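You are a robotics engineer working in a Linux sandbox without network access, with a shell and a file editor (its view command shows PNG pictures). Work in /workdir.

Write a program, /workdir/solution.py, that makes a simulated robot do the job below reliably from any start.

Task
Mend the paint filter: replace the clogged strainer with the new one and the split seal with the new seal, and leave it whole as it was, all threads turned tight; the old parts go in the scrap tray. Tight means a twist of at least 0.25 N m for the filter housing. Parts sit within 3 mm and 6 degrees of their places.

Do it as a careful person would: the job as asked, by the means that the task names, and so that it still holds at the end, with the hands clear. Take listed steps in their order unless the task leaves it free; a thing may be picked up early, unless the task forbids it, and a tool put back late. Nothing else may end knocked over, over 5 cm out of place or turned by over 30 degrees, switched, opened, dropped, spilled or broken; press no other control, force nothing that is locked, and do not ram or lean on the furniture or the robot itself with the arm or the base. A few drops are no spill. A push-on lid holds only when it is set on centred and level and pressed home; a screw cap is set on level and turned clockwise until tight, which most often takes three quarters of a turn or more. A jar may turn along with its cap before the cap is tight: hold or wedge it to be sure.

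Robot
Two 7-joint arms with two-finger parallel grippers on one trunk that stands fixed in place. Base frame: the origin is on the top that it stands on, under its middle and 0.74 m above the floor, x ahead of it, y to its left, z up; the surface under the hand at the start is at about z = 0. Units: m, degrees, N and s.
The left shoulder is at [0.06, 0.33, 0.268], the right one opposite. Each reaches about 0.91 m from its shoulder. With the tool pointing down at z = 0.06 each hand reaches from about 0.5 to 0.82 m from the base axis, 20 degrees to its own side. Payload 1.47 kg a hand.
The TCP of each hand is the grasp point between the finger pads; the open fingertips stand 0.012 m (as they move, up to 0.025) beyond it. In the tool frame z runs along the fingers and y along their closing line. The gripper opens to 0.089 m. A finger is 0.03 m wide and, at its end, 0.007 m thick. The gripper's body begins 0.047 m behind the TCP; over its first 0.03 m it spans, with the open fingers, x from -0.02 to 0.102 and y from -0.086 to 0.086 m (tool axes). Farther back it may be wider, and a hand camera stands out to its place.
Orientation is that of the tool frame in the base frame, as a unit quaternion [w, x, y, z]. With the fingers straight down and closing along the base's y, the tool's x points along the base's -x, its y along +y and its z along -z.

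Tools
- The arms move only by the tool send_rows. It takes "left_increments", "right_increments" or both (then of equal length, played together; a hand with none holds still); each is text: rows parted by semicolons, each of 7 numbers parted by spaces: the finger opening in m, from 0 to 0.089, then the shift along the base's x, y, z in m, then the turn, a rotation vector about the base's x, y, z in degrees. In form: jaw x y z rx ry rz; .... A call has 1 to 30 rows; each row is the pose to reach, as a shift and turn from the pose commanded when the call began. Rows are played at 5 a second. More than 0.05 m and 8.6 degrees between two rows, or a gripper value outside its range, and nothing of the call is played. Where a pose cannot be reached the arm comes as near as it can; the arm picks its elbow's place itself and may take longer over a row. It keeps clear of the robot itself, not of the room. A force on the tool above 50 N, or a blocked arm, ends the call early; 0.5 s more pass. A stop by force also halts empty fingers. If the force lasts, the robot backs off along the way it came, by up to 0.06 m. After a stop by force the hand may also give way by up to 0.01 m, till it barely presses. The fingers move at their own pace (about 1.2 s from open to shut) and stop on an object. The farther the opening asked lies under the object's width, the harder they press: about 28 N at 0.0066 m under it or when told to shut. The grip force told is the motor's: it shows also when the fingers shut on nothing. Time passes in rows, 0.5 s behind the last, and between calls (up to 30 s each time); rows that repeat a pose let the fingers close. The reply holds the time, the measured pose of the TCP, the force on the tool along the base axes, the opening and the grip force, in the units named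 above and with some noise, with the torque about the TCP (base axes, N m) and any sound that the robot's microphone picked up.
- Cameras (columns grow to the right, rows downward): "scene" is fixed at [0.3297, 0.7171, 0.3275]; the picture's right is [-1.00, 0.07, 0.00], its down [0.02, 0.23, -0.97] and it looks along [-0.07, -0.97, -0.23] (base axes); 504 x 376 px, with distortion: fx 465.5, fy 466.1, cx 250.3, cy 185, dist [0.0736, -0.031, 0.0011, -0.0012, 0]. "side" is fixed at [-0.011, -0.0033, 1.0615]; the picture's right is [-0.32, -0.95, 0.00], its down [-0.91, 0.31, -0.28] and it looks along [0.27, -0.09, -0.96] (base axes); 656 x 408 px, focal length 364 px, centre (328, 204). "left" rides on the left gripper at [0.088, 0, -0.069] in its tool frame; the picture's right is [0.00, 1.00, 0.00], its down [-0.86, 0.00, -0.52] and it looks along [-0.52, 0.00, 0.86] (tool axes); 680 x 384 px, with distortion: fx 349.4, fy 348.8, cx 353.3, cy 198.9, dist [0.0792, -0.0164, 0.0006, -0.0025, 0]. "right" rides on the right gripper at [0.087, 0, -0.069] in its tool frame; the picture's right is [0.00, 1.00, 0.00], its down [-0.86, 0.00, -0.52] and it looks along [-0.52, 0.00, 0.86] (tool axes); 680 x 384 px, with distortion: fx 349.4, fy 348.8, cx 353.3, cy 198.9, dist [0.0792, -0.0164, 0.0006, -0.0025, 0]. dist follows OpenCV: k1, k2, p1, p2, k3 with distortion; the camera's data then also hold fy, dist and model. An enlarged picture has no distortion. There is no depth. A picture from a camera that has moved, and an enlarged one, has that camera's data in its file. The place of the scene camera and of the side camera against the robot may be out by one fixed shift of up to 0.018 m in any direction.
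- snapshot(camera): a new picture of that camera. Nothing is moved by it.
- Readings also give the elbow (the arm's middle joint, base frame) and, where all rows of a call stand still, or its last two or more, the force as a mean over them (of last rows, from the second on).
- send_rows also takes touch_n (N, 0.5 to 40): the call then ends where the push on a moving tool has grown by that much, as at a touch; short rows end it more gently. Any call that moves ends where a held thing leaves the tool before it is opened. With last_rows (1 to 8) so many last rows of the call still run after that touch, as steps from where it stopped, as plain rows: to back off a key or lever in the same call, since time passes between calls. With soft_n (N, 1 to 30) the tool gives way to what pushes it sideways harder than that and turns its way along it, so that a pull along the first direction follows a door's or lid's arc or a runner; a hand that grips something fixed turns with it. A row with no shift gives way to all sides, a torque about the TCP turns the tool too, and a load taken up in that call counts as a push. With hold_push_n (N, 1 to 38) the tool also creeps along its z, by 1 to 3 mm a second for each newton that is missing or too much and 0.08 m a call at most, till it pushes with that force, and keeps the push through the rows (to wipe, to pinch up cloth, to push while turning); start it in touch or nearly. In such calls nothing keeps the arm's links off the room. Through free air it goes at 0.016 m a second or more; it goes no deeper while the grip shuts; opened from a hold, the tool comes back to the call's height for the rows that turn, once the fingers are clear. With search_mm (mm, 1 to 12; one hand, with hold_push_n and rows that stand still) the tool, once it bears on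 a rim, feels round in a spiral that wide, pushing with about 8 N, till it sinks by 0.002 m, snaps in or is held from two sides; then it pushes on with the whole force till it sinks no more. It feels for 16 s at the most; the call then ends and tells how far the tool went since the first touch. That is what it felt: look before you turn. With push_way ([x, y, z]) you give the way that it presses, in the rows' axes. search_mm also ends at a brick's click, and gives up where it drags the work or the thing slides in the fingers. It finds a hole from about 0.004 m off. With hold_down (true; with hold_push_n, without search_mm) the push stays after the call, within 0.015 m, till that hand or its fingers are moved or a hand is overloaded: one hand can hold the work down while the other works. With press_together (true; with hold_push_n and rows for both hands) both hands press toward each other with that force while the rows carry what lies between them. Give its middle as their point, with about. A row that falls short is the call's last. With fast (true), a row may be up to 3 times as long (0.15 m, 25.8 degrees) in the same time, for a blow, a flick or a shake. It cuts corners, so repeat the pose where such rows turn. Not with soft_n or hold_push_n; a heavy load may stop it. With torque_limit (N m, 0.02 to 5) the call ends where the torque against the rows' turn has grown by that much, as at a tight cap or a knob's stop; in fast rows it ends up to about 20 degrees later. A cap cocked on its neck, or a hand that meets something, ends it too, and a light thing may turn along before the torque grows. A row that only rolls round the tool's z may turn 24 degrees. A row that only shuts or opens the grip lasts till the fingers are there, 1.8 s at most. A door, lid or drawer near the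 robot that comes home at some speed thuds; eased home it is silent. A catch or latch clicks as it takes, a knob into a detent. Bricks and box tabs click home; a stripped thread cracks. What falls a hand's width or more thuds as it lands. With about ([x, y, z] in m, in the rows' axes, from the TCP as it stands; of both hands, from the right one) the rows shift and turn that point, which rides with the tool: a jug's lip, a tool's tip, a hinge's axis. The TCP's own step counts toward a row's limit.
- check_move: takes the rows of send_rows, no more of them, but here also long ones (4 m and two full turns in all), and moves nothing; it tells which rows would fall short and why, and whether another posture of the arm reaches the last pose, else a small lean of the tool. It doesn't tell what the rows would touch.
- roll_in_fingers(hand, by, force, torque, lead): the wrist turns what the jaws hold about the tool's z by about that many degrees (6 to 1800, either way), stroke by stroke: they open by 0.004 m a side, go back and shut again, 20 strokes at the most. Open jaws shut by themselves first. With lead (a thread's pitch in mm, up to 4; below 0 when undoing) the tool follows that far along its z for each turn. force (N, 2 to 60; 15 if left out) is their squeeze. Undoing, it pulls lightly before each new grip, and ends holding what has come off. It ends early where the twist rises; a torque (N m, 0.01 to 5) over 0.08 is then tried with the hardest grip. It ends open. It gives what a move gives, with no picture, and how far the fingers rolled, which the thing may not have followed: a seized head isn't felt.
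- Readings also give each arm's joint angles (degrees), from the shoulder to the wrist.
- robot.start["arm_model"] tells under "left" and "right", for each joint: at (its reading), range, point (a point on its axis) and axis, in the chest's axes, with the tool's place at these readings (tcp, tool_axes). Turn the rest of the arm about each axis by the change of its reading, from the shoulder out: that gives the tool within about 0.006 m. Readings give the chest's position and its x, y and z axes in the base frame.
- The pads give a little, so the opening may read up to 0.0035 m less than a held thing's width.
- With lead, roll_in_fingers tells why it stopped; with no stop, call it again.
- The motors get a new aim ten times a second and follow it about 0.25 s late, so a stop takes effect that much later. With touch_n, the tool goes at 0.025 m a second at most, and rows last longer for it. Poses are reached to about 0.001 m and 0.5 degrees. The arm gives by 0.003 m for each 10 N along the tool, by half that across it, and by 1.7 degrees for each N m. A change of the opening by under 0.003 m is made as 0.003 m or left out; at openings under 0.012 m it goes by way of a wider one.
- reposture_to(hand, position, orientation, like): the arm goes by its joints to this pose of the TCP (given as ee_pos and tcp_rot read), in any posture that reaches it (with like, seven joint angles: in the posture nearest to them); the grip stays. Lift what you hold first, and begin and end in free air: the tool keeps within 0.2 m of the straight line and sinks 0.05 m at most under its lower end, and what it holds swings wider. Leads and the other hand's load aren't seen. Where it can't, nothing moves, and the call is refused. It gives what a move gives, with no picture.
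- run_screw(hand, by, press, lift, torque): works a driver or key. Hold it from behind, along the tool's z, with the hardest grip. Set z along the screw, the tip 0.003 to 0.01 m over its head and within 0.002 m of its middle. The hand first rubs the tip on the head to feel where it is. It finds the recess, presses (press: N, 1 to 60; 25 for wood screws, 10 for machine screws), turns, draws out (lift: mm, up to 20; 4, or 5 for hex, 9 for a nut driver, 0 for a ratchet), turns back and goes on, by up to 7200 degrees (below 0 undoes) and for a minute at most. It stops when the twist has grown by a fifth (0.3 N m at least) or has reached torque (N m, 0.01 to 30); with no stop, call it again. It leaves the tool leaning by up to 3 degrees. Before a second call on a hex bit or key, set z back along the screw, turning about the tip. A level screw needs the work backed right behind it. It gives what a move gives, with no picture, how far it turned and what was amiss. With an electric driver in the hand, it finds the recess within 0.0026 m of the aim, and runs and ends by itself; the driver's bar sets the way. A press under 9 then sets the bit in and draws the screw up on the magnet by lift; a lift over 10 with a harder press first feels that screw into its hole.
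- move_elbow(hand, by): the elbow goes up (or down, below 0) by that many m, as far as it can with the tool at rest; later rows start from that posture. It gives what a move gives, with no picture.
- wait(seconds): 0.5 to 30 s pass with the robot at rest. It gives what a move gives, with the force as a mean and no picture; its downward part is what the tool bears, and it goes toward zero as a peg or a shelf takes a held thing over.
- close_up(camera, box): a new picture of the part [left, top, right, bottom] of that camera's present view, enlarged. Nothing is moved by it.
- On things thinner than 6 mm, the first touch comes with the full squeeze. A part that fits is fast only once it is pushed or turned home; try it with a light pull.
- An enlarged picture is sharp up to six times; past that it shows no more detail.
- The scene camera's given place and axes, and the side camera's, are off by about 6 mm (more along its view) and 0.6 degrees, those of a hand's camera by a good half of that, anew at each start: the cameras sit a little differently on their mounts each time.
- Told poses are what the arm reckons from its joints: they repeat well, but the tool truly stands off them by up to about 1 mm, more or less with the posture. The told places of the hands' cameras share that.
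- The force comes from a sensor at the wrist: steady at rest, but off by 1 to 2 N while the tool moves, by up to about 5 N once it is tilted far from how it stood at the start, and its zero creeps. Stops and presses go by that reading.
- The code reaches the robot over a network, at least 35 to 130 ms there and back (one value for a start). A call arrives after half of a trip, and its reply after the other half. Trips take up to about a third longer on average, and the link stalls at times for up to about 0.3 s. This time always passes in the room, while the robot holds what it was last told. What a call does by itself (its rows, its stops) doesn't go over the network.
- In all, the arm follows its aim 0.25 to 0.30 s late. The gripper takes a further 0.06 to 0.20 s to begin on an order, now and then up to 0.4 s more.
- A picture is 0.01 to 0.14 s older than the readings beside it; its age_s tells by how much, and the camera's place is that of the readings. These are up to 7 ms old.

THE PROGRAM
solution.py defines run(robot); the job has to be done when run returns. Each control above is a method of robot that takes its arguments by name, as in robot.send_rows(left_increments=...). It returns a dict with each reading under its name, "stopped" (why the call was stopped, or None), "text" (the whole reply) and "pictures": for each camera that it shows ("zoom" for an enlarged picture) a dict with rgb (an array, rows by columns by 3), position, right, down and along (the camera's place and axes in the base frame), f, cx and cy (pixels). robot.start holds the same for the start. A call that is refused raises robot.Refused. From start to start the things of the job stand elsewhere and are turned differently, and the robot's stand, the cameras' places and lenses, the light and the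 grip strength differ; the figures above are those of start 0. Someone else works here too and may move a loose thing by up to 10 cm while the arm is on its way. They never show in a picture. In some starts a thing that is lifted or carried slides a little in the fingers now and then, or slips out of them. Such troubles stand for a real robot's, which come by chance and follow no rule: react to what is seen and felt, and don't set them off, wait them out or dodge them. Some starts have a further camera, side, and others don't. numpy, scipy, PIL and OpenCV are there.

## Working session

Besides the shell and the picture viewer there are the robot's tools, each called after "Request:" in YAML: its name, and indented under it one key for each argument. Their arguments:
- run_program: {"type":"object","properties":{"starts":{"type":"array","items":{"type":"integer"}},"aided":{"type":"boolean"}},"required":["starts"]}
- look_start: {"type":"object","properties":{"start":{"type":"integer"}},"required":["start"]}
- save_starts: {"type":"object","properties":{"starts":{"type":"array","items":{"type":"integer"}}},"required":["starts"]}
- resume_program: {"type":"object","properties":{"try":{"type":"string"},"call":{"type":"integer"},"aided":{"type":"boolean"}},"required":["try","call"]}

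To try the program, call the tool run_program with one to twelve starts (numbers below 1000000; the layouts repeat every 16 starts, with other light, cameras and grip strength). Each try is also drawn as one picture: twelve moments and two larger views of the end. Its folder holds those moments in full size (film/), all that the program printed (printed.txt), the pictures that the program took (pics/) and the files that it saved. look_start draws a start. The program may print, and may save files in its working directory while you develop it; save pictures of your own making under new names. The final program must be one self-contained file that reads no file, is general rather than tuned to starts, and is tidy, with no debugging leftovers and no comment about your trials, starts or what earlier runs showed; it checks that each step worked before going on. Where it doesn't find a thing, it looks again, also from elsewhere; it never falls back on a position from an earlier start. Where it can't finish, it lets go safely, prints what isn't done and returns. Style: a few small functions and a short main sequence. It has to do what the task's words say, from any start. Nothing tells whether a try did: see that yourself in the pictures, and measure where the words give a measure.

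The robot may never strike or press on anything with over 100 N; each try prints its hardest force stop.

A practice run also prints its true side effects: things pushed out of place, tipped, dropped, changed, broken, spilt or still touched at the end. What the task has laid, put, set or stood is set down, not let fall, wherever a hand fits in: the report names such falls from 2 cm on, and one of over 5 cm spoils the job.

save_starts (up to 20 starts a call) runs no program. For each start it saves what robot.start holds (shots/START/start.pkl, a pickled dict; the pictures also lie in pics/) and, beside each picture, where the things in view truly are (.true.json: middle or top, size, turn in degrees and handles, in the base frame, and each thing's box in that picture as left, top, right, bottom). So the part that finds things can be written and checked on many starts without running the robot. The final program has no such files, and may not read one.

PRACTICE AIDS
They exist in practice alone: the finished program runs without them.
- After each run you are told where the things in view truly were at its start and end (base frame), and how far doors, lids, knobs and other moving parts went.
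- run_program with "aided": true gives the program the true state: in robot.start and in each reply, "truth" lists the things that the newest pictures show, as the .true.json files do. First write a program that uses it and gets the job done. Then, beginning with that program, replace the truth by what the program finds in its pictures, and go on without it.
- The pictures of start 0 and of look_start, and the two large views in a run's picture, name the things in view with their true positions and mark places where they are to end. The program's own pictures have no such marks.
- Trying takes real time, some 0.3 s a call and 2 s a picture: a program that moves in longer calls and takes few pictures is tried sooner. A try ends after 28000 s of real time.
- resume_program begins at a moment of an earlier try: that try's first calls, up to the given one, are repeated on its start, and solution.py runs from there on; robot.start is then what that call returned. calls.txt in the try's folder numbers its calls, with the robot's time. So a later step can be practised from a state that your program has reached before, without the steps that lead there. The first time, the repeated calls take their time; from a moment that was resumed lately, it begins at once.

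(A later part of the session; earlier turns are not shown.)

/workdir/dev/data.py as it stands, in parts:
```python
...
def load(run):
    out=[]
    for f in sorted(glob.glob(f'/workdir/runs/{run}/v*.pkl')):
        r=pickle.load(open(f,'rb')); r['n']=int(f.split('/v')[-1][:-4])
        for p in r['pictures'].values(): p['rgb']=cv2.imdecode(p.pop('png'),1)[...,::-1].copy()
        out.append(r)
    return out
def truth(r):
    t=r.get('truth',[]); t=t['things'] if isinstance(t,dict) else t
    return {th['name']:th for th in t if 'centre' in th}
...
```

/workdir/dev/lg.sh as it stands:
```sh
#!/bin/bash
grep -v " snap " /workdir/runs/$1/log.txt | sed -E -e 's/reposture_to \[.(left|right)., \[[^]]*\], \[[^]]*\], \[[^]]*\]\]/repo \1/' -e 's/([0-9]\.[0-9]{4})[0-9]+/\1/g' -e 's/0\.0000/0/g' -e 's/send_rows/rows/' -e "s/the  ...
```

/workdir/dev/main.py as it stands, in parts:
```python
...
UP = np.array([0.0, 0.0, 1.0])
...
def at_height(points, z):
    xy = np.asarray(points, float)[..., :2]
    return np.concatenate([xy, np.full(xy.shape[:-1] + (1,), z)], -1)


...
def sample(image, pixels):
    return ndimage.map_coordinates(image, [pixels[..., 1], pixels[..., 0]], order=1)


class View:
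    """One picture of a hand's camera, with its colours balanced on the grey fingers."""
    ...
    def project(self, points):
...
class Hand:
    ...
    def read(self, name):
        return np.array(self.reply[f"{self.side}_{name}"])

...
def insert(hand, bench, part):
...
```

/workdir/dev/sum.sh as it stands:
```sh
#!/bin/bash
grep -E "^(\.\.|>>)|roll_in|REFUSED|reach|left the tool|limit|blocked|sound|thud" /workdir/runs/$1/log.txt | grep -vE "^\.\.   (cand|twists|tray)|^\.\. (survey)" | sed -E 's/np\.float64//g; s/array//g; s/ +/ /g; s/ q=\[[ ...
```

Request:
run_program:
  starts: [1,2,3,4,6,7,8,9,10,11,12,14]
  aided: true

```text
start 1: the program ran to its end; ended at 782 s after 318 calls; force stops 0; side effects: none; picture: runs/015_start1/film.png
truly, at the start (base frame, m): new seal middle [0.585, -0.059, 0.005], turned 26.0 degrees; new strainer middle [0.349, 0.003, 0.035], turned -29.0 degrees; filter housing middle [0.57, 0.05, 0.117], turned 0.0 degrees; split seal middle [0.57, 0.05, 0.056], turned 0.0 degrees; scrap tray top [0.23, -0.04, 0.004], turned 0.0 degrees; scrap tray middle [0.23, -0.04, 0.018], turned 0.0 degrees
truly, at the end (base frame, m): new seal middle [0.57, 0.05, 0.056], turned 23.0 degrees; new strainer middle [0.57, 0.049, 0.106], turned -29.0 degrees; filter housing middle [0.57, 0.05, 0.117], turned -13.0 degrees; clogged strainer middle [0.184, -0.039, 0.039], turned -36.0 degrees; split seal middle [0.266, -0.037, 0.009], turned 78.0 degrees; scrap tray top [0.23, -0.04, 0.004], turned 0.0 degrees; leaflet middle [0.721, 0.194, 0.235], turned -36.0 degrees; scrap tray middle [0.23, -0.04, 0.018], turned 0.0 degrees

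start 2: the program ran to its end; ended at 421 s after 179 calls; force stops 0; side effects: none; picture: runs/015_start2/film.png
truly, at the start (base frame, m): new seal middle [0.456, 0.297, 0.005], turned 96.0 degrees; new strainer middle [0.476, 0.183, 0.035], turned -28.0 degrees; filter housing middle [0.375, 0.092, 0.117], turned -135.0 degrees; split seal middle [0.375, 0.092, 0.056], turned -135.0 degrees; scrap tray top [0.551, 0.396, 0.004], turned -135.0 degrees; scrap tray middle [0.551, 0.396, 0.018], turned -135.0 degrees
truly, at the end (base frame, m): filter core middle [0.2, 0.131, 0.048], turned -153.0 degrees; new seal middle [0.512, 0.228, 0.005], turned 94.0 degrees; new strainer middle [0.476, 0.183, 0.035], turned -28.0 degrees; filter retainer middle [0.221, 0.009, 0.011], turned -161.0 degrees; filter housing middle [0.28, 0.23, 0.057], turned 11.0 degrees; clogged strainer middle [0.583, 0.429, 0.039], turned 23.0 degrees; split seal middle [0.527, 0.372, 0.009], turned 157.0 degrees; scrap tray top [0.551, 0.396, 0.004], turned -135.0 degrees; scrap tray middle [0.551, 0.396, 0.018], turned -135.0 degrees; leaflet middle [0.701, 0.088, 0.133], turned -127.0 degrees
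Not done: the new seal was not gripped

start 3: the program ran to its end; ended at 817 s after 321 calls; force stops 0; side effects: none; picture: runs/015_start3/film.png
truly, at the start (base frame, m): new seal middle [0.283, -0.075, 0.005], turned -53.0 degrees; new strainer middle [0.157, -0.093, 0.035], turned -43.0 degrees; filter housing middle [0.25, -0.22, 0.117], turned -90.0 degrees; split seal middle [0.25, -0.22, 0.056], turned -90.0 degrees; scrap tray top [0.16, 0.12, 0.004], turned -90.0 degrees; leaflet middle [0.496, -0.028, 0.133], turned -89.0 degrees
truly, at the end (base frame, m): new seal middle [0.251, -0.221, 0.056], turned 75.0 degrees; new strainer middle [0.251, -0.22, 0.106], turned 73.0 degrees; filter housing middle [0.25, -0.22, 0.117], turned -174.0 degrees; clogged strainer middle [0.164, 0.162, 0.039], turned -18.0 degrees; split seal middle [0.165, 0.083, 0.009], turned -96.0 degrees; scrap tray top [0.16, 0.12, 0.004], turned -90.0 degrees; leaflet middle [0.496, -0.028, 0.133], turned -89.0 degrees; scrap tray middle [0.16, 0.12, 0.018], turned -90.0 degrees

start 4: the program ran to its end; ended at 640 s after 291 calls; force stops 0; side effects: none; picture: runs/015_start4/film.png
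truly, at the start (base frame, m): new seal middle [0.514, 0.173, 0.005], turned 148.0 degrees; new strainer middle [0.415, 0.195, 0.035], turned 124.0 degrees; filter housing middle [0.375, 0.092, 0.117], turned -135.0 degrees; split seal middle [0.375, 0.092, 0.056], turned -135.0 degrees; scrap tray top [0.38, 0.379, 0.004], turned -35.0 degrees; scrap tray middle [0.38, 0.379, 0.018], turned -35.0 degrees; leaflet middle [0.715, 0.08, 0.133], turned -120.0 degrees
truly, at the end (base frame, m): filter core middle [0.375, 0.093, 0.104], turned -131.0 degrees; new seal middle [0.374, 0.093, 0.056], turned 41.0 degrees; new strainer middle [0.375, 0.093, 0.106], turned 134.0 degrees; filter retainer middle [0.023, 0.077, 0.011], turned 133.0 degrees; filter housing middle [0.22, 0.012, 0.057], turned 42.0 degrees; clogged strainer middle [0.344, 0.408, 0.039], turned -83.0 degrees; split seal middle [0.409, 0.361, 0.009], turned -140.0 degrees; scrap tray top [0.38, 0.379, 0.004], turned -35.0 degrees; scrap tray middle [0.38, 0.379, 0.018], turned -35.0 degrees; leaflet middle [0.715, 0.08, 0.133], turned -120.0 degrees
Not done: the retainer could not be measured

start 6: the program ran to its end; ended at 679 s after 295 calls; force stops 0; side effects: none; picture: runs/015_start6/film.png
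truly, at the start (base frame, m): new seal middle [0.166, -0.197, 0.005], turned -152.0 degrees; new strainer middle [0.362, -0.073, 0.035], turned -121.0 degrees; filter housing middle [0.25, -0.22, 0.117], turned -90.0 degrees; split seal middle [0.25, -0.22, 0.056], turned -90.0 degrees; scrap tray top [0.16, 0.12, 0.004], turned -90.0 degrees; leaflet middle [0.533, -0.11, 0.133], turned -81.0 degrees; scrap tray middle [0.16, 0.12, 0.018], turned -90.0 degrees
truly, at the end (base frame, m): new seal middle [0.251, -0.221, 0.056], turned -54.0 degrees; new strainer middle [0.251, -0.22, 0.106], turned 22.0 degrees; filter retainer middle [0.251, -0.221, 0.152], turned -62.0 degrees; filter housing middle [0.25, -0.054, 0.057], turned -8.0 degrees; clogged strainer middle [0.162, 0.167, 0.039], turned -117.0 degrees; split seal middle [0.163, 0.086, 0.009], turned -97.0 degrees; scrap tray top [0.16, 0.12, 0.004], turned -90.0 degrees; scrap tray middle [0.16, 0.12, 0.018], turned -90.0 degrees; leaflet middle [0.533, -0.11, 0.133], turned -81.0 degrees
Not done: the housing was not found

start 7: the program ran to its end; ended at 465 s after 180 calls; force stops 0; side effects: pf seal is still touched; picture: runs/015_start7/film.png
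truly, at the start (base frame, m): new seal middle [0.37, 0.21, 0.005], turned -18.0 degrees; new strainer middle [0.466, 0.002, 0.035], turned 56.0 degrees; filter housing middle [0.375, 0.092, 0.117], turned -135.0 degrees; split seal middle [0.375, 0.092, 0.056], turned -135.0 degrees; scrap tray top [0.551, 0.396, 0.004], turned -135.0 degrees; scrap tray middle [0.551, 0.396, 0.018], turned -135.0 degrees
truly, at the end (base frame, m): filter core middle [0.27, -0.115, 0.048], turned 171.0 degrees; new seal middle [0.399, 0.192, 0.004], turned -17.0 degrees; new strainer middle [0.466, 0.002, 0.035], turned 56.0 degrees; filter retainer middle [0.2, 0.134, 0.011], turned -142.0 degrees; filter housing middle [0.221, 0.006, 0.057], turned 42.0 degrees; clogged strainer middle [0.581, 0.425, 0.039], turned 23.0 degrees; split seal middle [0.524, 0.37, 0.009], turned -63.0 degrees; scrap tray top [0.551, 0.396, 0.004], turned -135.0 degrees; scrap tray middle [0.551, 0.396, 0.018], turned -135.0 degrees; leaflet middle [0.722, 0.12, 0.133], turned -135.0 degrees
Not done: the new seal was not gripped

start 8: the program ran to its end; ended at 799 s after 319 calls; force stops 0; side effects: none; picture: runs/015_start8/film.png
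truly, at the start (base frame, m): new seal middle [0.45, 0.015, 0.005], turned -160.0 degrees; new strainer middle [0.423, 0.266, 0.035], turned 136.0 degrees; filter housing middle [0.375, 0.092, 0.117], turned -135.0 degrees; split seal middle [0.375, 0.092, 0.056], turned -135.0 degrees; scrap tray top [0.541, 0.207, 0.004], turned -31.0 degrees
truly, at the end (base frame, m): new seal middle [0.373, 0.091, 0.056], turned 102.0 degrees; new strainer middle [0.373, 0.092, 0.106], turned 169.0 degrees; filter housing middle [0.375, 0.092, 0.117], turned 119.0 degrees; clogged strainer middle [0.579, 0.179, 0.039], turned -102.0 degrees; split seal middle [0.511, 0.224, 0.009], turned -100.0 degrees; scrap tray top [0.541, 0.207, 0.004], turned -31.0 degrees; scrap tray middle [0.541, 0.207, 0.018], turned -31.0 degrees; leaflet middle [0.712, 0.062, 0.133], turned -133.0 degrees

start 9: the program ran to its end; ended at 826 s after 317 calls; force stops 0; side effects: none; picture: runs/015_start9/film.png
truly, at the start (base frame, m): new seal middle [0.409, 0.119, 0.005], turned -58.0 degrees; new strainer middle [0.451, 0.044, 0.035], turned -110.0 degrees; filter housing middle [0.52, 0.05, 0.117], turned 0.0 degrees; split seal middle [0.52, 0.05, 0.056], turned 0.0 degrees; scrap tray top [0.18, -0.04, 0.004], turned 0.0 degrees; leaflet middle [0.402, 0.332, 0.133], turned -3.0 degrees
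truly, at the end (base frame, m): new seal middle [0.52, 0.049, 0.056], turned -178.0 degrees; new strainer middle [0.52, 0.049, 0.106], turned -15.0 degrees; filter housing middle [0.52, 0.05, 0.117], turned 35.0 degrees; clogged strainer middle [0.137, -0.042, 0.039], turned -103.0 degrees; split seal middle [0.217, -0.042, 0.009], turned -16.0 degrees; scrap tray top [0.18, -0.04, 0.004], turned 0.0 degrees; leaflet middle [0.402, 0.332, 0.133], turned -3.0 degrees; scrap tray middle [0.18, -0.04, 0.018], turned 0.0 degrees

start 10: the program ran to its end; ended at 845 s after 319 calls; force stops 0; side effects: none; picture: runs/015_start10/film.png
truly, at the start (base frame, m): new seal middle [0.219, -0.035, 0.005], turned 63.0 degrees; new strainer middle [0.319, -0.189, 0.035], turned 66.0 degrees; filter housing middle [0.25, -0.22, 0.117], turned -90.0 degrees; split seal middle [0.25, -0.22, 0.056], turned -90.0 degrees; scrap tray top [0.16, 0.12, 0.004], turned -90.0 degrees; leaflet middle [0.509, -0.142, 0.133], turned -85.0 degrees
truly, at the end (base frame, m): new seal middle [0.25, -0.22, 0.056], turned -42.0 degrees; new strainer middle [0.251, -0.221, 0.106], turned -2.0 degrees; filter housing middle [0.25, -0.22, 0.117], turned 139.0 degrees; clogged strainer middle [0.166, 0.165, 0.039], turned -148.0 degrees; split seal middle [0.165, 0.084, 0.009], turned 144.0 degrees; scrap tray top [0.16, 0.12, 0.004], turned -90.0 degrees; leaflet middle [0.509, -0.142, 0.133], turned -85.0 degrees; scrap tray middle [0.16, 0.12, 0.018], turned -90.0 degrees

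start 11: the program ran to its end; ended at 676 s after 296 calls; force stops 0; side effects: none; picture: runs/015_start11/film.png
truly, at the start (base frame, m): new seal middle [0.382, 0.05, 0.005], turned 55.0 degrees; new strainer middle [0.376, -0.23, 0.035], turned 21.0 degrees; filter housing middle [0.403, -0.12, 0.117], turned -45.0 degrees; split seal middle [0.403, -0.12, 0.056], turned -45.0 degrees; scrap tray top [0.214, -0.035, 0.004], turned -59.0 degrees; leaflet middle [0.465, 0.2, 0.133], turned -50.0 degrees
truly, at the end (base frame, m): new seal middle [0.403, -0.122, 0.056], turned 102.0 degrees; new strainer middle [0.403, -0.122, 0.106], turned 28.0 degrees; filter retainer middle [0.404, -0.121, 0.152], turned -35.0 degrees; filter housing middle [0.266, -0.225, 0.057], turned 40.0 degrees; clogged strainer middle [0.191, 0.002, 0.039], turned -60.0 degrees; split seal middle [0.235, -0.066, 0.009], turned 151.0 degrees; scrap tray top [0.214, -0.035, 0.004], turned -59.0 degrees; scrap tray middle [0.214, -0.035, 0.018], turned -59.0 degrees
Not done: the housing was not found

start 12: the program ran to its end; ended at 811 s after 327 calls; force stops 0; side effects: none; picture: runs/015_start12/film.png
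truly, at the start (base frame, m): new seal middle [0.33, -0.036, 0.005], turned -1.0 degrees; new strainer middle [0.37, -0.148, 0.035], turned -133.0 degrees; filter housing middle [0.3, -0.17, 0.117], turned -90.0 degrees; split seal middle [0.3, -0.17, 0.056], turned -90.0 degrees; scrap tray top [0.154, 0.035, 0.004], turned -7.0 degrees; leaflet middle [0.517, 0.075, 0.133], turned -86.0 degrees; scrap tray middle [0.154, 0.035, 0.018], turned -7.0 degrees
truly, at the end (base frame, m): new seal middle [0.3, -0.17, 0.056], turned -32.0 degrees; new strainer middle [0.3, -0.171, 0.106], turned -141.0 degrees; filter housing middle [0.3, -0.17, 0.117], turned 81.0 degrees; clogged strainer middle [0.106, 0.042, 0.039], turned -157.0 degrees; split seal middle [0.187, 0.034, 0.009], turned 87.0 degrees; scrap tray top [0.154, 0.035, 0.004], turned -7.0 degrees; scrap tray middle [0.154, 0.035, 0.018], turned -7.0 degrees; leaflet middle [0.517, 0.075, 0.133], turned -86.0 degrees

start 14: the program ran to its end; ended at 558 s after 177 calls; force stops 0; side effects: none; picture: runs/015_start14/film.png
truly, at the start (base frame, m): new seal middle [0.556, 0.144, 0.005], turned -56.0 degrees; new strainer middle [0.335, -0.177, 0.035], turned -99.0 degrees; filter housing middle [0.52, 0.05, 0.117], turned 0.0 degrees; split seal middle [0.52, 0.05, 0.056], turned 0.0 degrees; scrap tray top [0.18, -0.04, 0.004], turned 0.0 degrees; leaflet middle [0.421, 0.341, 0.133], turned -1.0 degrees
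truly, at the end (base frame, m): filter core middle [0.379, -0.061, 0.048], turned -16.0 degrees; new seal middle [0.556, 0.144, 0.005], turned -56.0 degrees; new strainer middle [0.335, -0.177, 0.035], turned -99.0 degrees; filter retainer middle [0.485, -0.119, 0.011], turned -32.0 degrees; filter housing middle [0.356, 0.075, 0.057], turned 10.0 degrees; clogged strainer middle [0.137, -0.038, 0.039], turned -100.0 degrees; split seal middle [0.217, -0.038, 0.009], turned -20.0 degrees; scrap tray top [0.18, -0.04, 0.004], turned 0.0 degrees; leaflet middle [0.421, 0.341, 0.133], turned -1.0 degrees; scrap tray middle [0.18, -0.04, 0.018], turned 0.0 degrees
Not done: something is in the way of the new seal
```

```bash
cd /workdir; for s in 2 7 14; do echo "== $s"; dev/lg.sh 015_start$s | grep -v "cand" | tail -13 | sed -E 's/ q=\[[^]]*\]//; s/ +/ /g' | cut -c1-230; done; for s in 6 11; do echo "== $s"; tail -9 runs/015_start$s/log.txt | cut -c1-100; done; echo == 4; grep -E "retainer" runs/015_start4/log.txt | tail -22 | sed -E 's/ +/ /g'| cut -c1-200
```

```text
== 2
.. twists new seal [(50, 0.164), (-120, 0.172), (-130, 0.181)]
#166 t=394.4 repo left p=[0.4565, 0.2956, 0.2098] F=[0.5, 0.1, -0.6] Tz=0.0 gap=0.0884 g=0.0 
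#167 t=398.8 repo left p=[0.4567, 0.2957, 0.2101] F=[0.3, 0.0, -0.3] Tz=0.0 gap=0.0884 g=0.1 
#170 t=404.3 repo left p=[0.4567, 0.2957, 0.2101] F=[0.7, -0.1, -0.4] Tz=-0.01 gap=0.0884 g=0.0 
.. locate new seal guess [0.4568 0.2958 0. ] [0.4568 0.2956 0. ] [0.4572 0.2964 0. ] 0.5498 0.5551 T[0.456, 0.297, 0.005]t0
#173 t=406.8 rows ['0.0680 0.0002 0.0003 0 -0.0619 -0.1497 0.1515 /2'] p=[0.4568, 0.2957, 0.21] F=[0.7, -0.2, -0.5] Tz=0.0 gap=0.0676 g=0.1 
#174 t=413.0 rows ['0.0680 0.0002 0.0003 -0.1378 -0.0619 -0.1497 0.0456 /28', 6] p=[0.4571, 0.2965, 0.0716] F=[0.4, -0.1, -0.6] Tz=0.0 gap=0.0676 g=0.0 
>> MOVED new seal [0.456, 0.297, 0.005] -> [0.512, 0.228, 0.005] yaw 96.0->94.0
#175 t=415.6 rows ['0.0680 -0.0001 -0.0005 -0.0438 0.0799 0.4053 -0.4655 /10', 6] p=[0.4574, 0.2957, 0.0284] F=[0.4, -0.1, -0.3] Tz=0.0 gap=0.0676 g=0.0 
#176 t=417.1 rows ['0.0680 -0.0004 0.0003 -0.0046 -0.0619 -0.1497 0.0456 /4'] p=[0.4564, 0.2965, 0.0236] F=[0.4, 0.0, -0.6] Tz=0.0 gap=0.0676 g=0.0 
#177 t=419.3 rows ['0 0 0 0 0 0 0 /3'] p=[0.4564, 0.296, 0.0248] F=[-0.1, 0.6, 1.9] Tz=0.01 gap=0.0 g=22.3 
.. grasp new seal off [-0.6 -0. 1. ] F [ 0.4945 -0.3542 -1.8 ] T[0.512, 0.228, 0.005]t0
>> Not done: the new seal was not gripped
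== 7
.. twists new seal [(110, 0.0), (120, 0.002), (90, 0.004)]
#167 t=439.3 repo left p=[0.3697, 0.2077, 0.2108] F=[0.6, -0.1, 0.4] Tz=0.01 gap=0.0889 g=0.1 
#168 t=443.5 repo left p=[0.3697, 0.2081, 0.2097] F=[0.4, 0.2, 0.1] Tz=0.01 gap=0.0889 g=0.1 
#171 t=448.9 repo left p=[0.3704, 0.2082, 0.2105] F=[0.2, 0.0, -0.2] Tz=0.01 gap=0.0889 g=0.0 
.. locate new seal guess [0.37 0.208 0. ] [0.3697 0.2094 0. ] [0.3691 0.2102 0. ] 0.549 0.55 T[0.37, 0.21, 0.005]t0
#174 t=451.2 rows ['0.0680 -0.0010 0.0016 0 0.0799 -0.0820 -0.0233 /2'] p=[0.3688, 0.21, 0.2104] F=[0.6, 0.1, -0.3] Tz=0.0 gap=0.068 g=0.1 
#175 t=457.4 rows ['0.0680 0.0006 -0.0002 -0.1381 0.0799 -0.0820 -0.0233 /28', 6] p=[0.3696, 0.2099, 0.0714] F=[0.1, 0.1, -0.2] Tz=0.0 gap=0.068 g=0.2 
#176 t=460.0 rows ['0.0680 -0.0002 -0.0001 -0.0436 0.0799 -0.0820 -0.0233 /10', 6] p=[0.3695, 0.2096, 0.0286] F=[0.5, -0.2, 0.1] Tz=0.01 gap=0.068 g=0.0 
>> MOVED new seal [0.37, 0.21, 0.005] -> [0.419, 0.192, 0.005] yaw -18.0->-18.0
#177 t=461.4 rows ['0.0680 -0.0001 0.0002 -0.0048 -0.4019 0.2483 -0.0233 /4'] p=[0.3722, 0.2093, 0.0268] F=[0.9, 0.5, 5.4] Tz=0.01 gap=0.0689 g=1.9 
#178 t=463.8 rows ['0 0 0 0 0 0 0 /3'] p=[0.3759, 0.2079, 0.0331] F=[2.0, 0.8, 16.9] Tz=0.01 gap=0.0 g=22.0 
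.. grasp new seal off [ 6.5 -1.9 9.3] F [ 0.7039 2.3212 -17.0636] T[0.399, 0.192, 0.004]t0
>> Not done: the new seal was not gripped
== 14
#163 t=526.7 rows ['0.0640 0 0 0 0 0 0 /3'] p=[0.2178, -0.0378, 0.0286] F=[0.2, 0.4, 0.1] Tz=0.01 gap=0.0636 g=0.0 
#164 t=531.4 rows ['0.0640 0 0 0.1814 -0.0067 -0.1144 -0.2261 /20'] p=[0.2175, -0.0379, 0.2098] F=[0.0, 0.2, -0.2] Tz=0.0 gap=0.0636 g=0.0 
#165 t=533.0 rows ['0.0890 0 0 0 0 0 0 /3'] p=[0.2175, -0.0379, 0.2097] F=[0.0, 0.3, -0.2] Tz=0.0 gap=0.0888 g=0.0 
.. released split seal [ 0.218 -0.038 0.004] T[0.217, -0.038, 0.009]t0
.. twists new seal [(-90, 0.183), (-100, 0.217), (-130, 0.226)]
#168 t=537.9 repo left p=[0.5569, 0.1442, 0.21] F=[0.2, 0.1, -0.1] Tz=0.01 gap=0.0888 g=0.1 
#169 t=542.3 repo left p=[0.5573, 0.1445, 0.21] F=[0.0, 0.0, -0.1] Tz=0.01 gap=0.0888 g=0.1 
#172 t=547.8 repo left p=[0.5568, 0.145, 0.2097] F=[0.4, -0.1, -0.4] Tz=0.01 gap=0.0888 g=0.0 
.. locate new seal guess [0.557 0.1445 0. ] [0.5567 0.1422 0. ] [0.5573 0.146 0. ] 0.5136 0.5167 T[0.556, 0.144, 0.005]t0
#175 t=550.3 rows ['0.0680 0.0004 -0.0006 0 0.0941 0.0653 0.0551 /2'] p=[0.5572, 0.1436, 0.2098] F=[0.1, 0.0, 0.0] Tz=0.01 gap=0.0676 g=0.0 
#176 t=556.5 rows ['0.0680 -0.0002 0.0005 -0.1377 0.0941 0.0653 0.0551 /28', 6] p=[0.5575, 0.1443, 0.0721] F=[0.0, 0.1, -0.2] Tz=0.01 gap=0.0676 g=0.1 
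#177 t=558.4 rows ['0.0680 -0.0005 -0.0002 -0.0443 0.0941 0.0653 0.0551 /10', 6] p=[0.5574, 0.1438, 0.0539] F=[-0.4, 0.7, 2.2] Tz=0.02 gap=0.068 g=0.6 stopped in row 6 (left hand): TOUCH
>> Not done: something is in the way of the new seal
== 6
#293 t=678.2 reposture_to ['left', [0.25000000000000033, -0.05499999999999938, 0.21], [63.7448485032
#295 snap left
..   cand housing [ 0.236 -0.069  0.   ] 0.6704 0.1564 2
..   cand housing [ 0.256 -0.041  0.   ] 0.62 0.2126 2
..   cand housing [ 0.228 -0.177  0.   ] 0.344 0.1218 1
..   cand housing [ 0.208 -0.081  0.   ] 0.3223 0.0959 2
..   cand housing [ 0.288 -0.181  0.   ] 0.297 0.1317 1
..   cand housing [ 0.252 -0.157  0.   ] 0.1962 0.1332 1
>> Not done: the housing was not found
== 11
#291 t=669.0 reposture_to ['left', [0.26500000000000035, -0.22499999999999953, 0.21], [69.7140018725
#293 snap left
#294 t=674.5 reposture_to ['left', [0.26500000000000035, -0.22499999999999953, 0.21], [69.7131909806
#296 snap left
..   cand housing [ 0.255 -0.223  0.   ] 0.6413 0.2362 2
..   cand housing [ 0.267 -0.251  0.   ] 0.593 0.1115 2
..   cand housing [ 0.267 -0.195  0.   ] 0.4512 0.1279 2
..   cand housing [ 0.347 -0.167  0.   ] 0.405 0.0786 2
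>> Not done: the housing was not found
== 4
.. cand retainer [0.4348 0.3371 0. ] 0.4681 0.1783 2
.. cand retainer [0.2908 0.3851 0. ] 0.4595 0.1963 1
.. cand retainer [0.4588 0.3651 0. ] 0.3819 0.1812 1
.. cand retainer [0.3748 0.3211 0. ] 0.3763 0.1515 2
.. locate retainer guess [0.4048 0.2991 0. ] [0.4126 0.3063 0. ] [0.4008 0.2969 0. ] 0.276 0.2059 T[0.023, 0.077, 0.011]t0?
.. twists retainer [(30, 0.15), (20, 0.203), (10, 0.222)]
.. cand retainer [0.4047 0.3076 0. ] 0.5741 0.2593 2
.. cand retainer [0.4327 0.3356 0. ] 0.4807 0.177 2
.. cand retainer [0.4807 0.3916 0. ] 0.4608 0.2319 1
.. cand retainer [0.2887 0.3836 0. ] 0.4597 0.1905 1
.. cand retainer [0.4527 0.3756 0. ] 0.448 0.1681 1
.. cand retainer [0.3247 0.4316 0. ] 0.3998 0.2319 2
.. locate retainer guess [0.4067 0.3016 0. ] [0.4091 0.3008 0. ] [0.4013 0.2978 0. ] 0.2193 0.2043 T[0.023, 0.077, 0.011]t0?
.. twists retainer [(30, 0.18), (20, 0.19), (10, 0.21)]
.. cand retainer [0.4032 0.3053 0. ] 0.5711 0.2651 2
.. cand retainer [0.4792 0.3893 0. ] 0.4808 0.2209 1
.. cand retainer [0.4352 0.3373 0. ] 0.464 0.1843 2
.. cand retainer [0.2792 0.3813 0. ] 0.4592 0.1989 1
.. cand retainer [0.3072 0.3973 0. ] 0.395 0.1815 2
.. cand retainer [0.4512 0.3733 0. ] 0.3837 0.1726 1
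.. locate retainer guess [0.4052 0.2993 0. ] [0.4092 0.3005 0. ] [0.4014 0.2973 0. ] 0.2166 0.2104 T[0.023, 0.077, 0.011]t0?
>> Not done: the retainer could not be measured
```

```bash
cd /workdir; dev/sum.sh 015_start4 | grep -E "retainer" | head -9; grep -B1 -A8 "lifted retainer" runs/015_start4/log.txt | head -24 | sed -E 's/ q=\[[^]]*\]//; s/ +/ /g; s/([0-9]\.[0-9]{4})[0-9]+/\1/g' | cut -c1-250; echo; for s in 1 2 3 4 6 7 8 9 10 11 12 14; do echo "$s: $(grep -E '^\.\. (lifted|carried|entry)' runs/015_start$s/log.txt | sed -E 's/.. (.)[a-z]* (.*) inhand/\1 \2/; s/ gap.*//; s/ +/ /g' | awk '{print}' | python3 -c "
import sys,re
E={'housing':33.5,'retainer':16,'clogged strainer':29,'new strainer':29,'core':42.5,'split seal':19.3,'new seal':19.3}
for l in sys.stdin:
    m=re.match(r'(.) (.*) \[(.*)\] tilt (\d+)',l)
    if not m: print(l.strip(),end=';'); continue
    v=[float(x) for x in m[3].split()]; v[2]-=E[m[2]]
    if max(map(abs,v))>2.4 or int(m[4])>1: print(m[1],m[2],[round(x,1) for x in v],m[4],end='; ')
")"; grep -E "searched|left the tool|thud" runs/015_start$s/log.txt | cut -c1-200; done
```

```text
.. grasp retainer off [-0.45 0.2 -0.3 ] F [-0.0571 -0.1914 -0.3002] T[0.375, 0.093, 0.152]t0
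.. spot retainer [0.28 0.23] 0.0982
.. lifted retainer inhand [ 0.6 0.4 15.2] tilt 0 gap 0.028
.. carried retainer inhand [ 0.4 -0.2 15.7] tilt 0 gap 0.028
.. touch retainer [2.000e-01 1.000e-01 1.676e+02]
.. released retainer [0.28 0.23 0. ] T[0.023, 0.077, 0.011]t0?
.. locate retainer guess [0.28 0.23 0. ] [0.4152 0.299 0. ] [0.4034 0.3028 0. ] 0.261 0.2257 T[0.023, 0.077, 0.011]t0?
.. locate retainer guess [0.4093 0.3009 0. ] [0.4092 0.3008 0. ] [0.4004 0.2974 0. ] 0.2234 0.2025 T[0.023, 0.077, 0.011]t0?
.. locate retainer guess [0.4048 0.2991 0. ] [0.4126 0.3063 0. ] [0.4008 0.2969 0. ] 0.276 0.2059 T[0.023, 0.077, 0.011]t0?
#88 snap left
.. lifted retainer inhand [ 0.6 0.4 15.2] tilt 0 gap 0.028
.. twists retainer [(-40, 0.001), (-70, 0.001), (-80, 0.001)]
#89 t=249.9 reposture_to ['left', [0.2800, 0.2300, 0.28], [24.4301, -48.5071, 0.0, 147.1109, 0.0004, 81.3988, -40.0117], [0.0, -0.8459, 0.5332, 0.0]] p=[0.2798, 0.2302, 0.28] F=[0.0, 0.0, 0.0] Tz=0.0 gap=0.028 g=27.3 
#91 snap left
.. carried retainer inhand [ 0.4 -0.2 15.7] tilt 0 gap 0.028
#92 t=255.0 send_rows ['0.0000 0.0003 -0.0003 -0.1386 0.1581 0.0358 0.1379 /28', 4] p=[0.2802, 0.2301, 0.1946] F=[0.1, 0.3, 0.5] Tz=0.0 gap=0.0 g=8.8 heard: thud | stopped in row 18 (left hand): the held thing left the tool; the commanded pose is now
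.. touch retainer [2.000e-01 1.000e-01 1.676e+02]
#93 t=256.8 send_rows ['0.0400 0.0000 0.0000 0.0000 0.0000 0.0000 0.0000 /3'] p=[0.2803, 0.2301, 0.1948] F=[0.2, 0.0, 0.1] Tz=0.01 gap=0.0399 g=0.1 
#94 t=258.0 send_rows ['0.0400 0.0000 0.0000 0.0152 0.0000 -0.0000 -0.3360 /3'] p=[0.2799, 0.2301, 0.2095] F=[-0.2, 0.2, 0.1] Tz=0.0 gap=0.0399 g=0.1 

1: l clogged strainer [0.8, 0.0, 11.5] 0; c clogged strainer [1.1, 0.1, 12.6] 2; 
2: 
3: 
.. searched new seal [-0.75  0.75  0.3 ]
4: c housing [0.3, 0.1, 3.4] 2; 
#92 t=255.0 send_rows ['0.00000 0.00030 -0.00030 -0.13866 0.15811 0.03586 0.13794 /28', 4] p=[0.2802, 0.2301, 0.1946] F=[0.1, 0.3, 0.5] Tz=0.0 gap=0.0 g=8.8 q=[24, -47, 0, 160, 0, 67, -40] heard: thud
6: 
7: 
8: 
.. searched core [ 2.8  -1.55 -1.1 ]
9: 
10: 
11: 
.. searched core [ 0.6   0.65 -0.6 ]
12: c housing [12.7, -0.0, -0.7] 0; c housing [5.1, -0.5, -0.7] 0; e housing [4.8, 0.3, -0.6] 0; 
.. searched housing [2.5 0.5 4.1]
14: l housing [0.3, 0.6, 4.4] 1; c housing [1.0, 0.8, 4.7] 1; 
```

```bash
cd /workdir/dev; cat >> data.py <<'E'
import re
def jobviews(run, View, want=None):
    """Views of a whole-job run, each with .tag (the dbg line that follows it) and .truth"""
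    from scipy.spatial.transform import Rotation
    L=open(f'/workdir/runs/{run}/log.txt').read().split('\n'); tags={}; bias=np.zeros(3); pend=[]
    for l in L:
        m=re.match(r'#(\d+) snap (\w+)',l)
        if m: pend.append(int(m[1])); tags[int(m[1])]=[m[2],'',bias]
        elif l.startswith('.. ') and not l.startswith('..  '):
            for n in pend: tags[n][1]=l[3:]
            pend=[]
            m=re.search(r'bias \[([^]]*)\]',l)
            if m: bias=np.array([float(x) for x in m[1].split()])
    out=[]
    for n,(side,tag,b) in tags.items():
        if want and not re.match(want,tag): continue
        r=pickle.load(open(f'/workdir/runs/{run}/v{n:03d}.pkl','rb')); p=r['pictures'][side]; p['rgb']=cv2.imdecode(p.pop('png'),1)[...,::-1].copy(); q=r['last']
        v=View(p,np.array(q[side+'_ee_pos']),Rotation.from_quat(q[side+'_tcp_rot'],scalar_first=True),q[side+'_finger_gap'],b)
        v.rgb=p['rgb']; v.tag=tag; v.n=n; v.side=side; v.truth={k.replace('filter ',''):t for k,t in truth(r).items()}; out.append(v)
    return out
def rectify(v,foot,half,z0,z1,px=0.0002):
    """Picture on the upright plane through the part's axis that faces the camera"""
    import main
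    d=v.eye-foot; d[2]=0; d/=np.linalg.norm(d); s=np.cross([0,0,1],d)
    u,z=np.meshgrid(np.arange(-half,half,px),np.arange(z1,z0,-px))
    P=foot+u[...,None]*s+z[...,None]*np.array([0,0,1.]); m=v.project(P).astype(np.float32)
    return cv2.remap(v.rgb,m[...,0],m[...,1],cv2.INTER_CUBIC)
E
cat > /tmp/a.py <<'E'
import sys; sys.path.insert(0,'/workdir/dev')
from data import *
import main; from main import *
main.dbg=lambda *a:None
rows=[]
for name,half,h in (('housing',0.04,0.114),('core',0.02,0.095),('retainer',0.025,0.022)):
    c=[]
    for run in ('014_start5','015_start1','015_start3','015_start10'):
        for v in jobviews(run,View,'grasp|released'):
            t=v.truth.get(name)
            if t and t['centre'][2]<0.06:
                f=at_height(t['centre'],0); px=v.project(np.array([f,f+h*UP])); d=v.eye-f-UP*h/2
                if sample(v.clear,px).min()>0 and 20<px[:,0].min() and px[:,0].max()<660 and px[:,1].min()>30 and px[:,1].max()<360: c.append((np.hypot(*d[:2])/np.linalg.norm(d)**1.6,v,f))
    c.sort(key=lambda x:-x[0])
    for _,v,f in c[:3]:
        im=rectify(v,f,half,-0.02,0.135); im=np.clip(255*(im/255.)**0.6,0,255).astype(np.uint8)
        for z in np.arange(0,0.13,0.01): im[int((0.135-z)/0.0002),:12]=255,0,0
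        for u in np.arange(-half,half,0.005): im[-12:,int((u+half)/0.0002+.5)]=255,0,0
        rows.append(im)
cv2.imwrite('/workdir/tmp/v.png',cv2.resize(np.hstack(rows),None,fx=.75,fy=.75,interpolation=cv2.INTER_AREA)[...,::-1])
E
python3 /tmp/a.py
```

```text
(no output)
```

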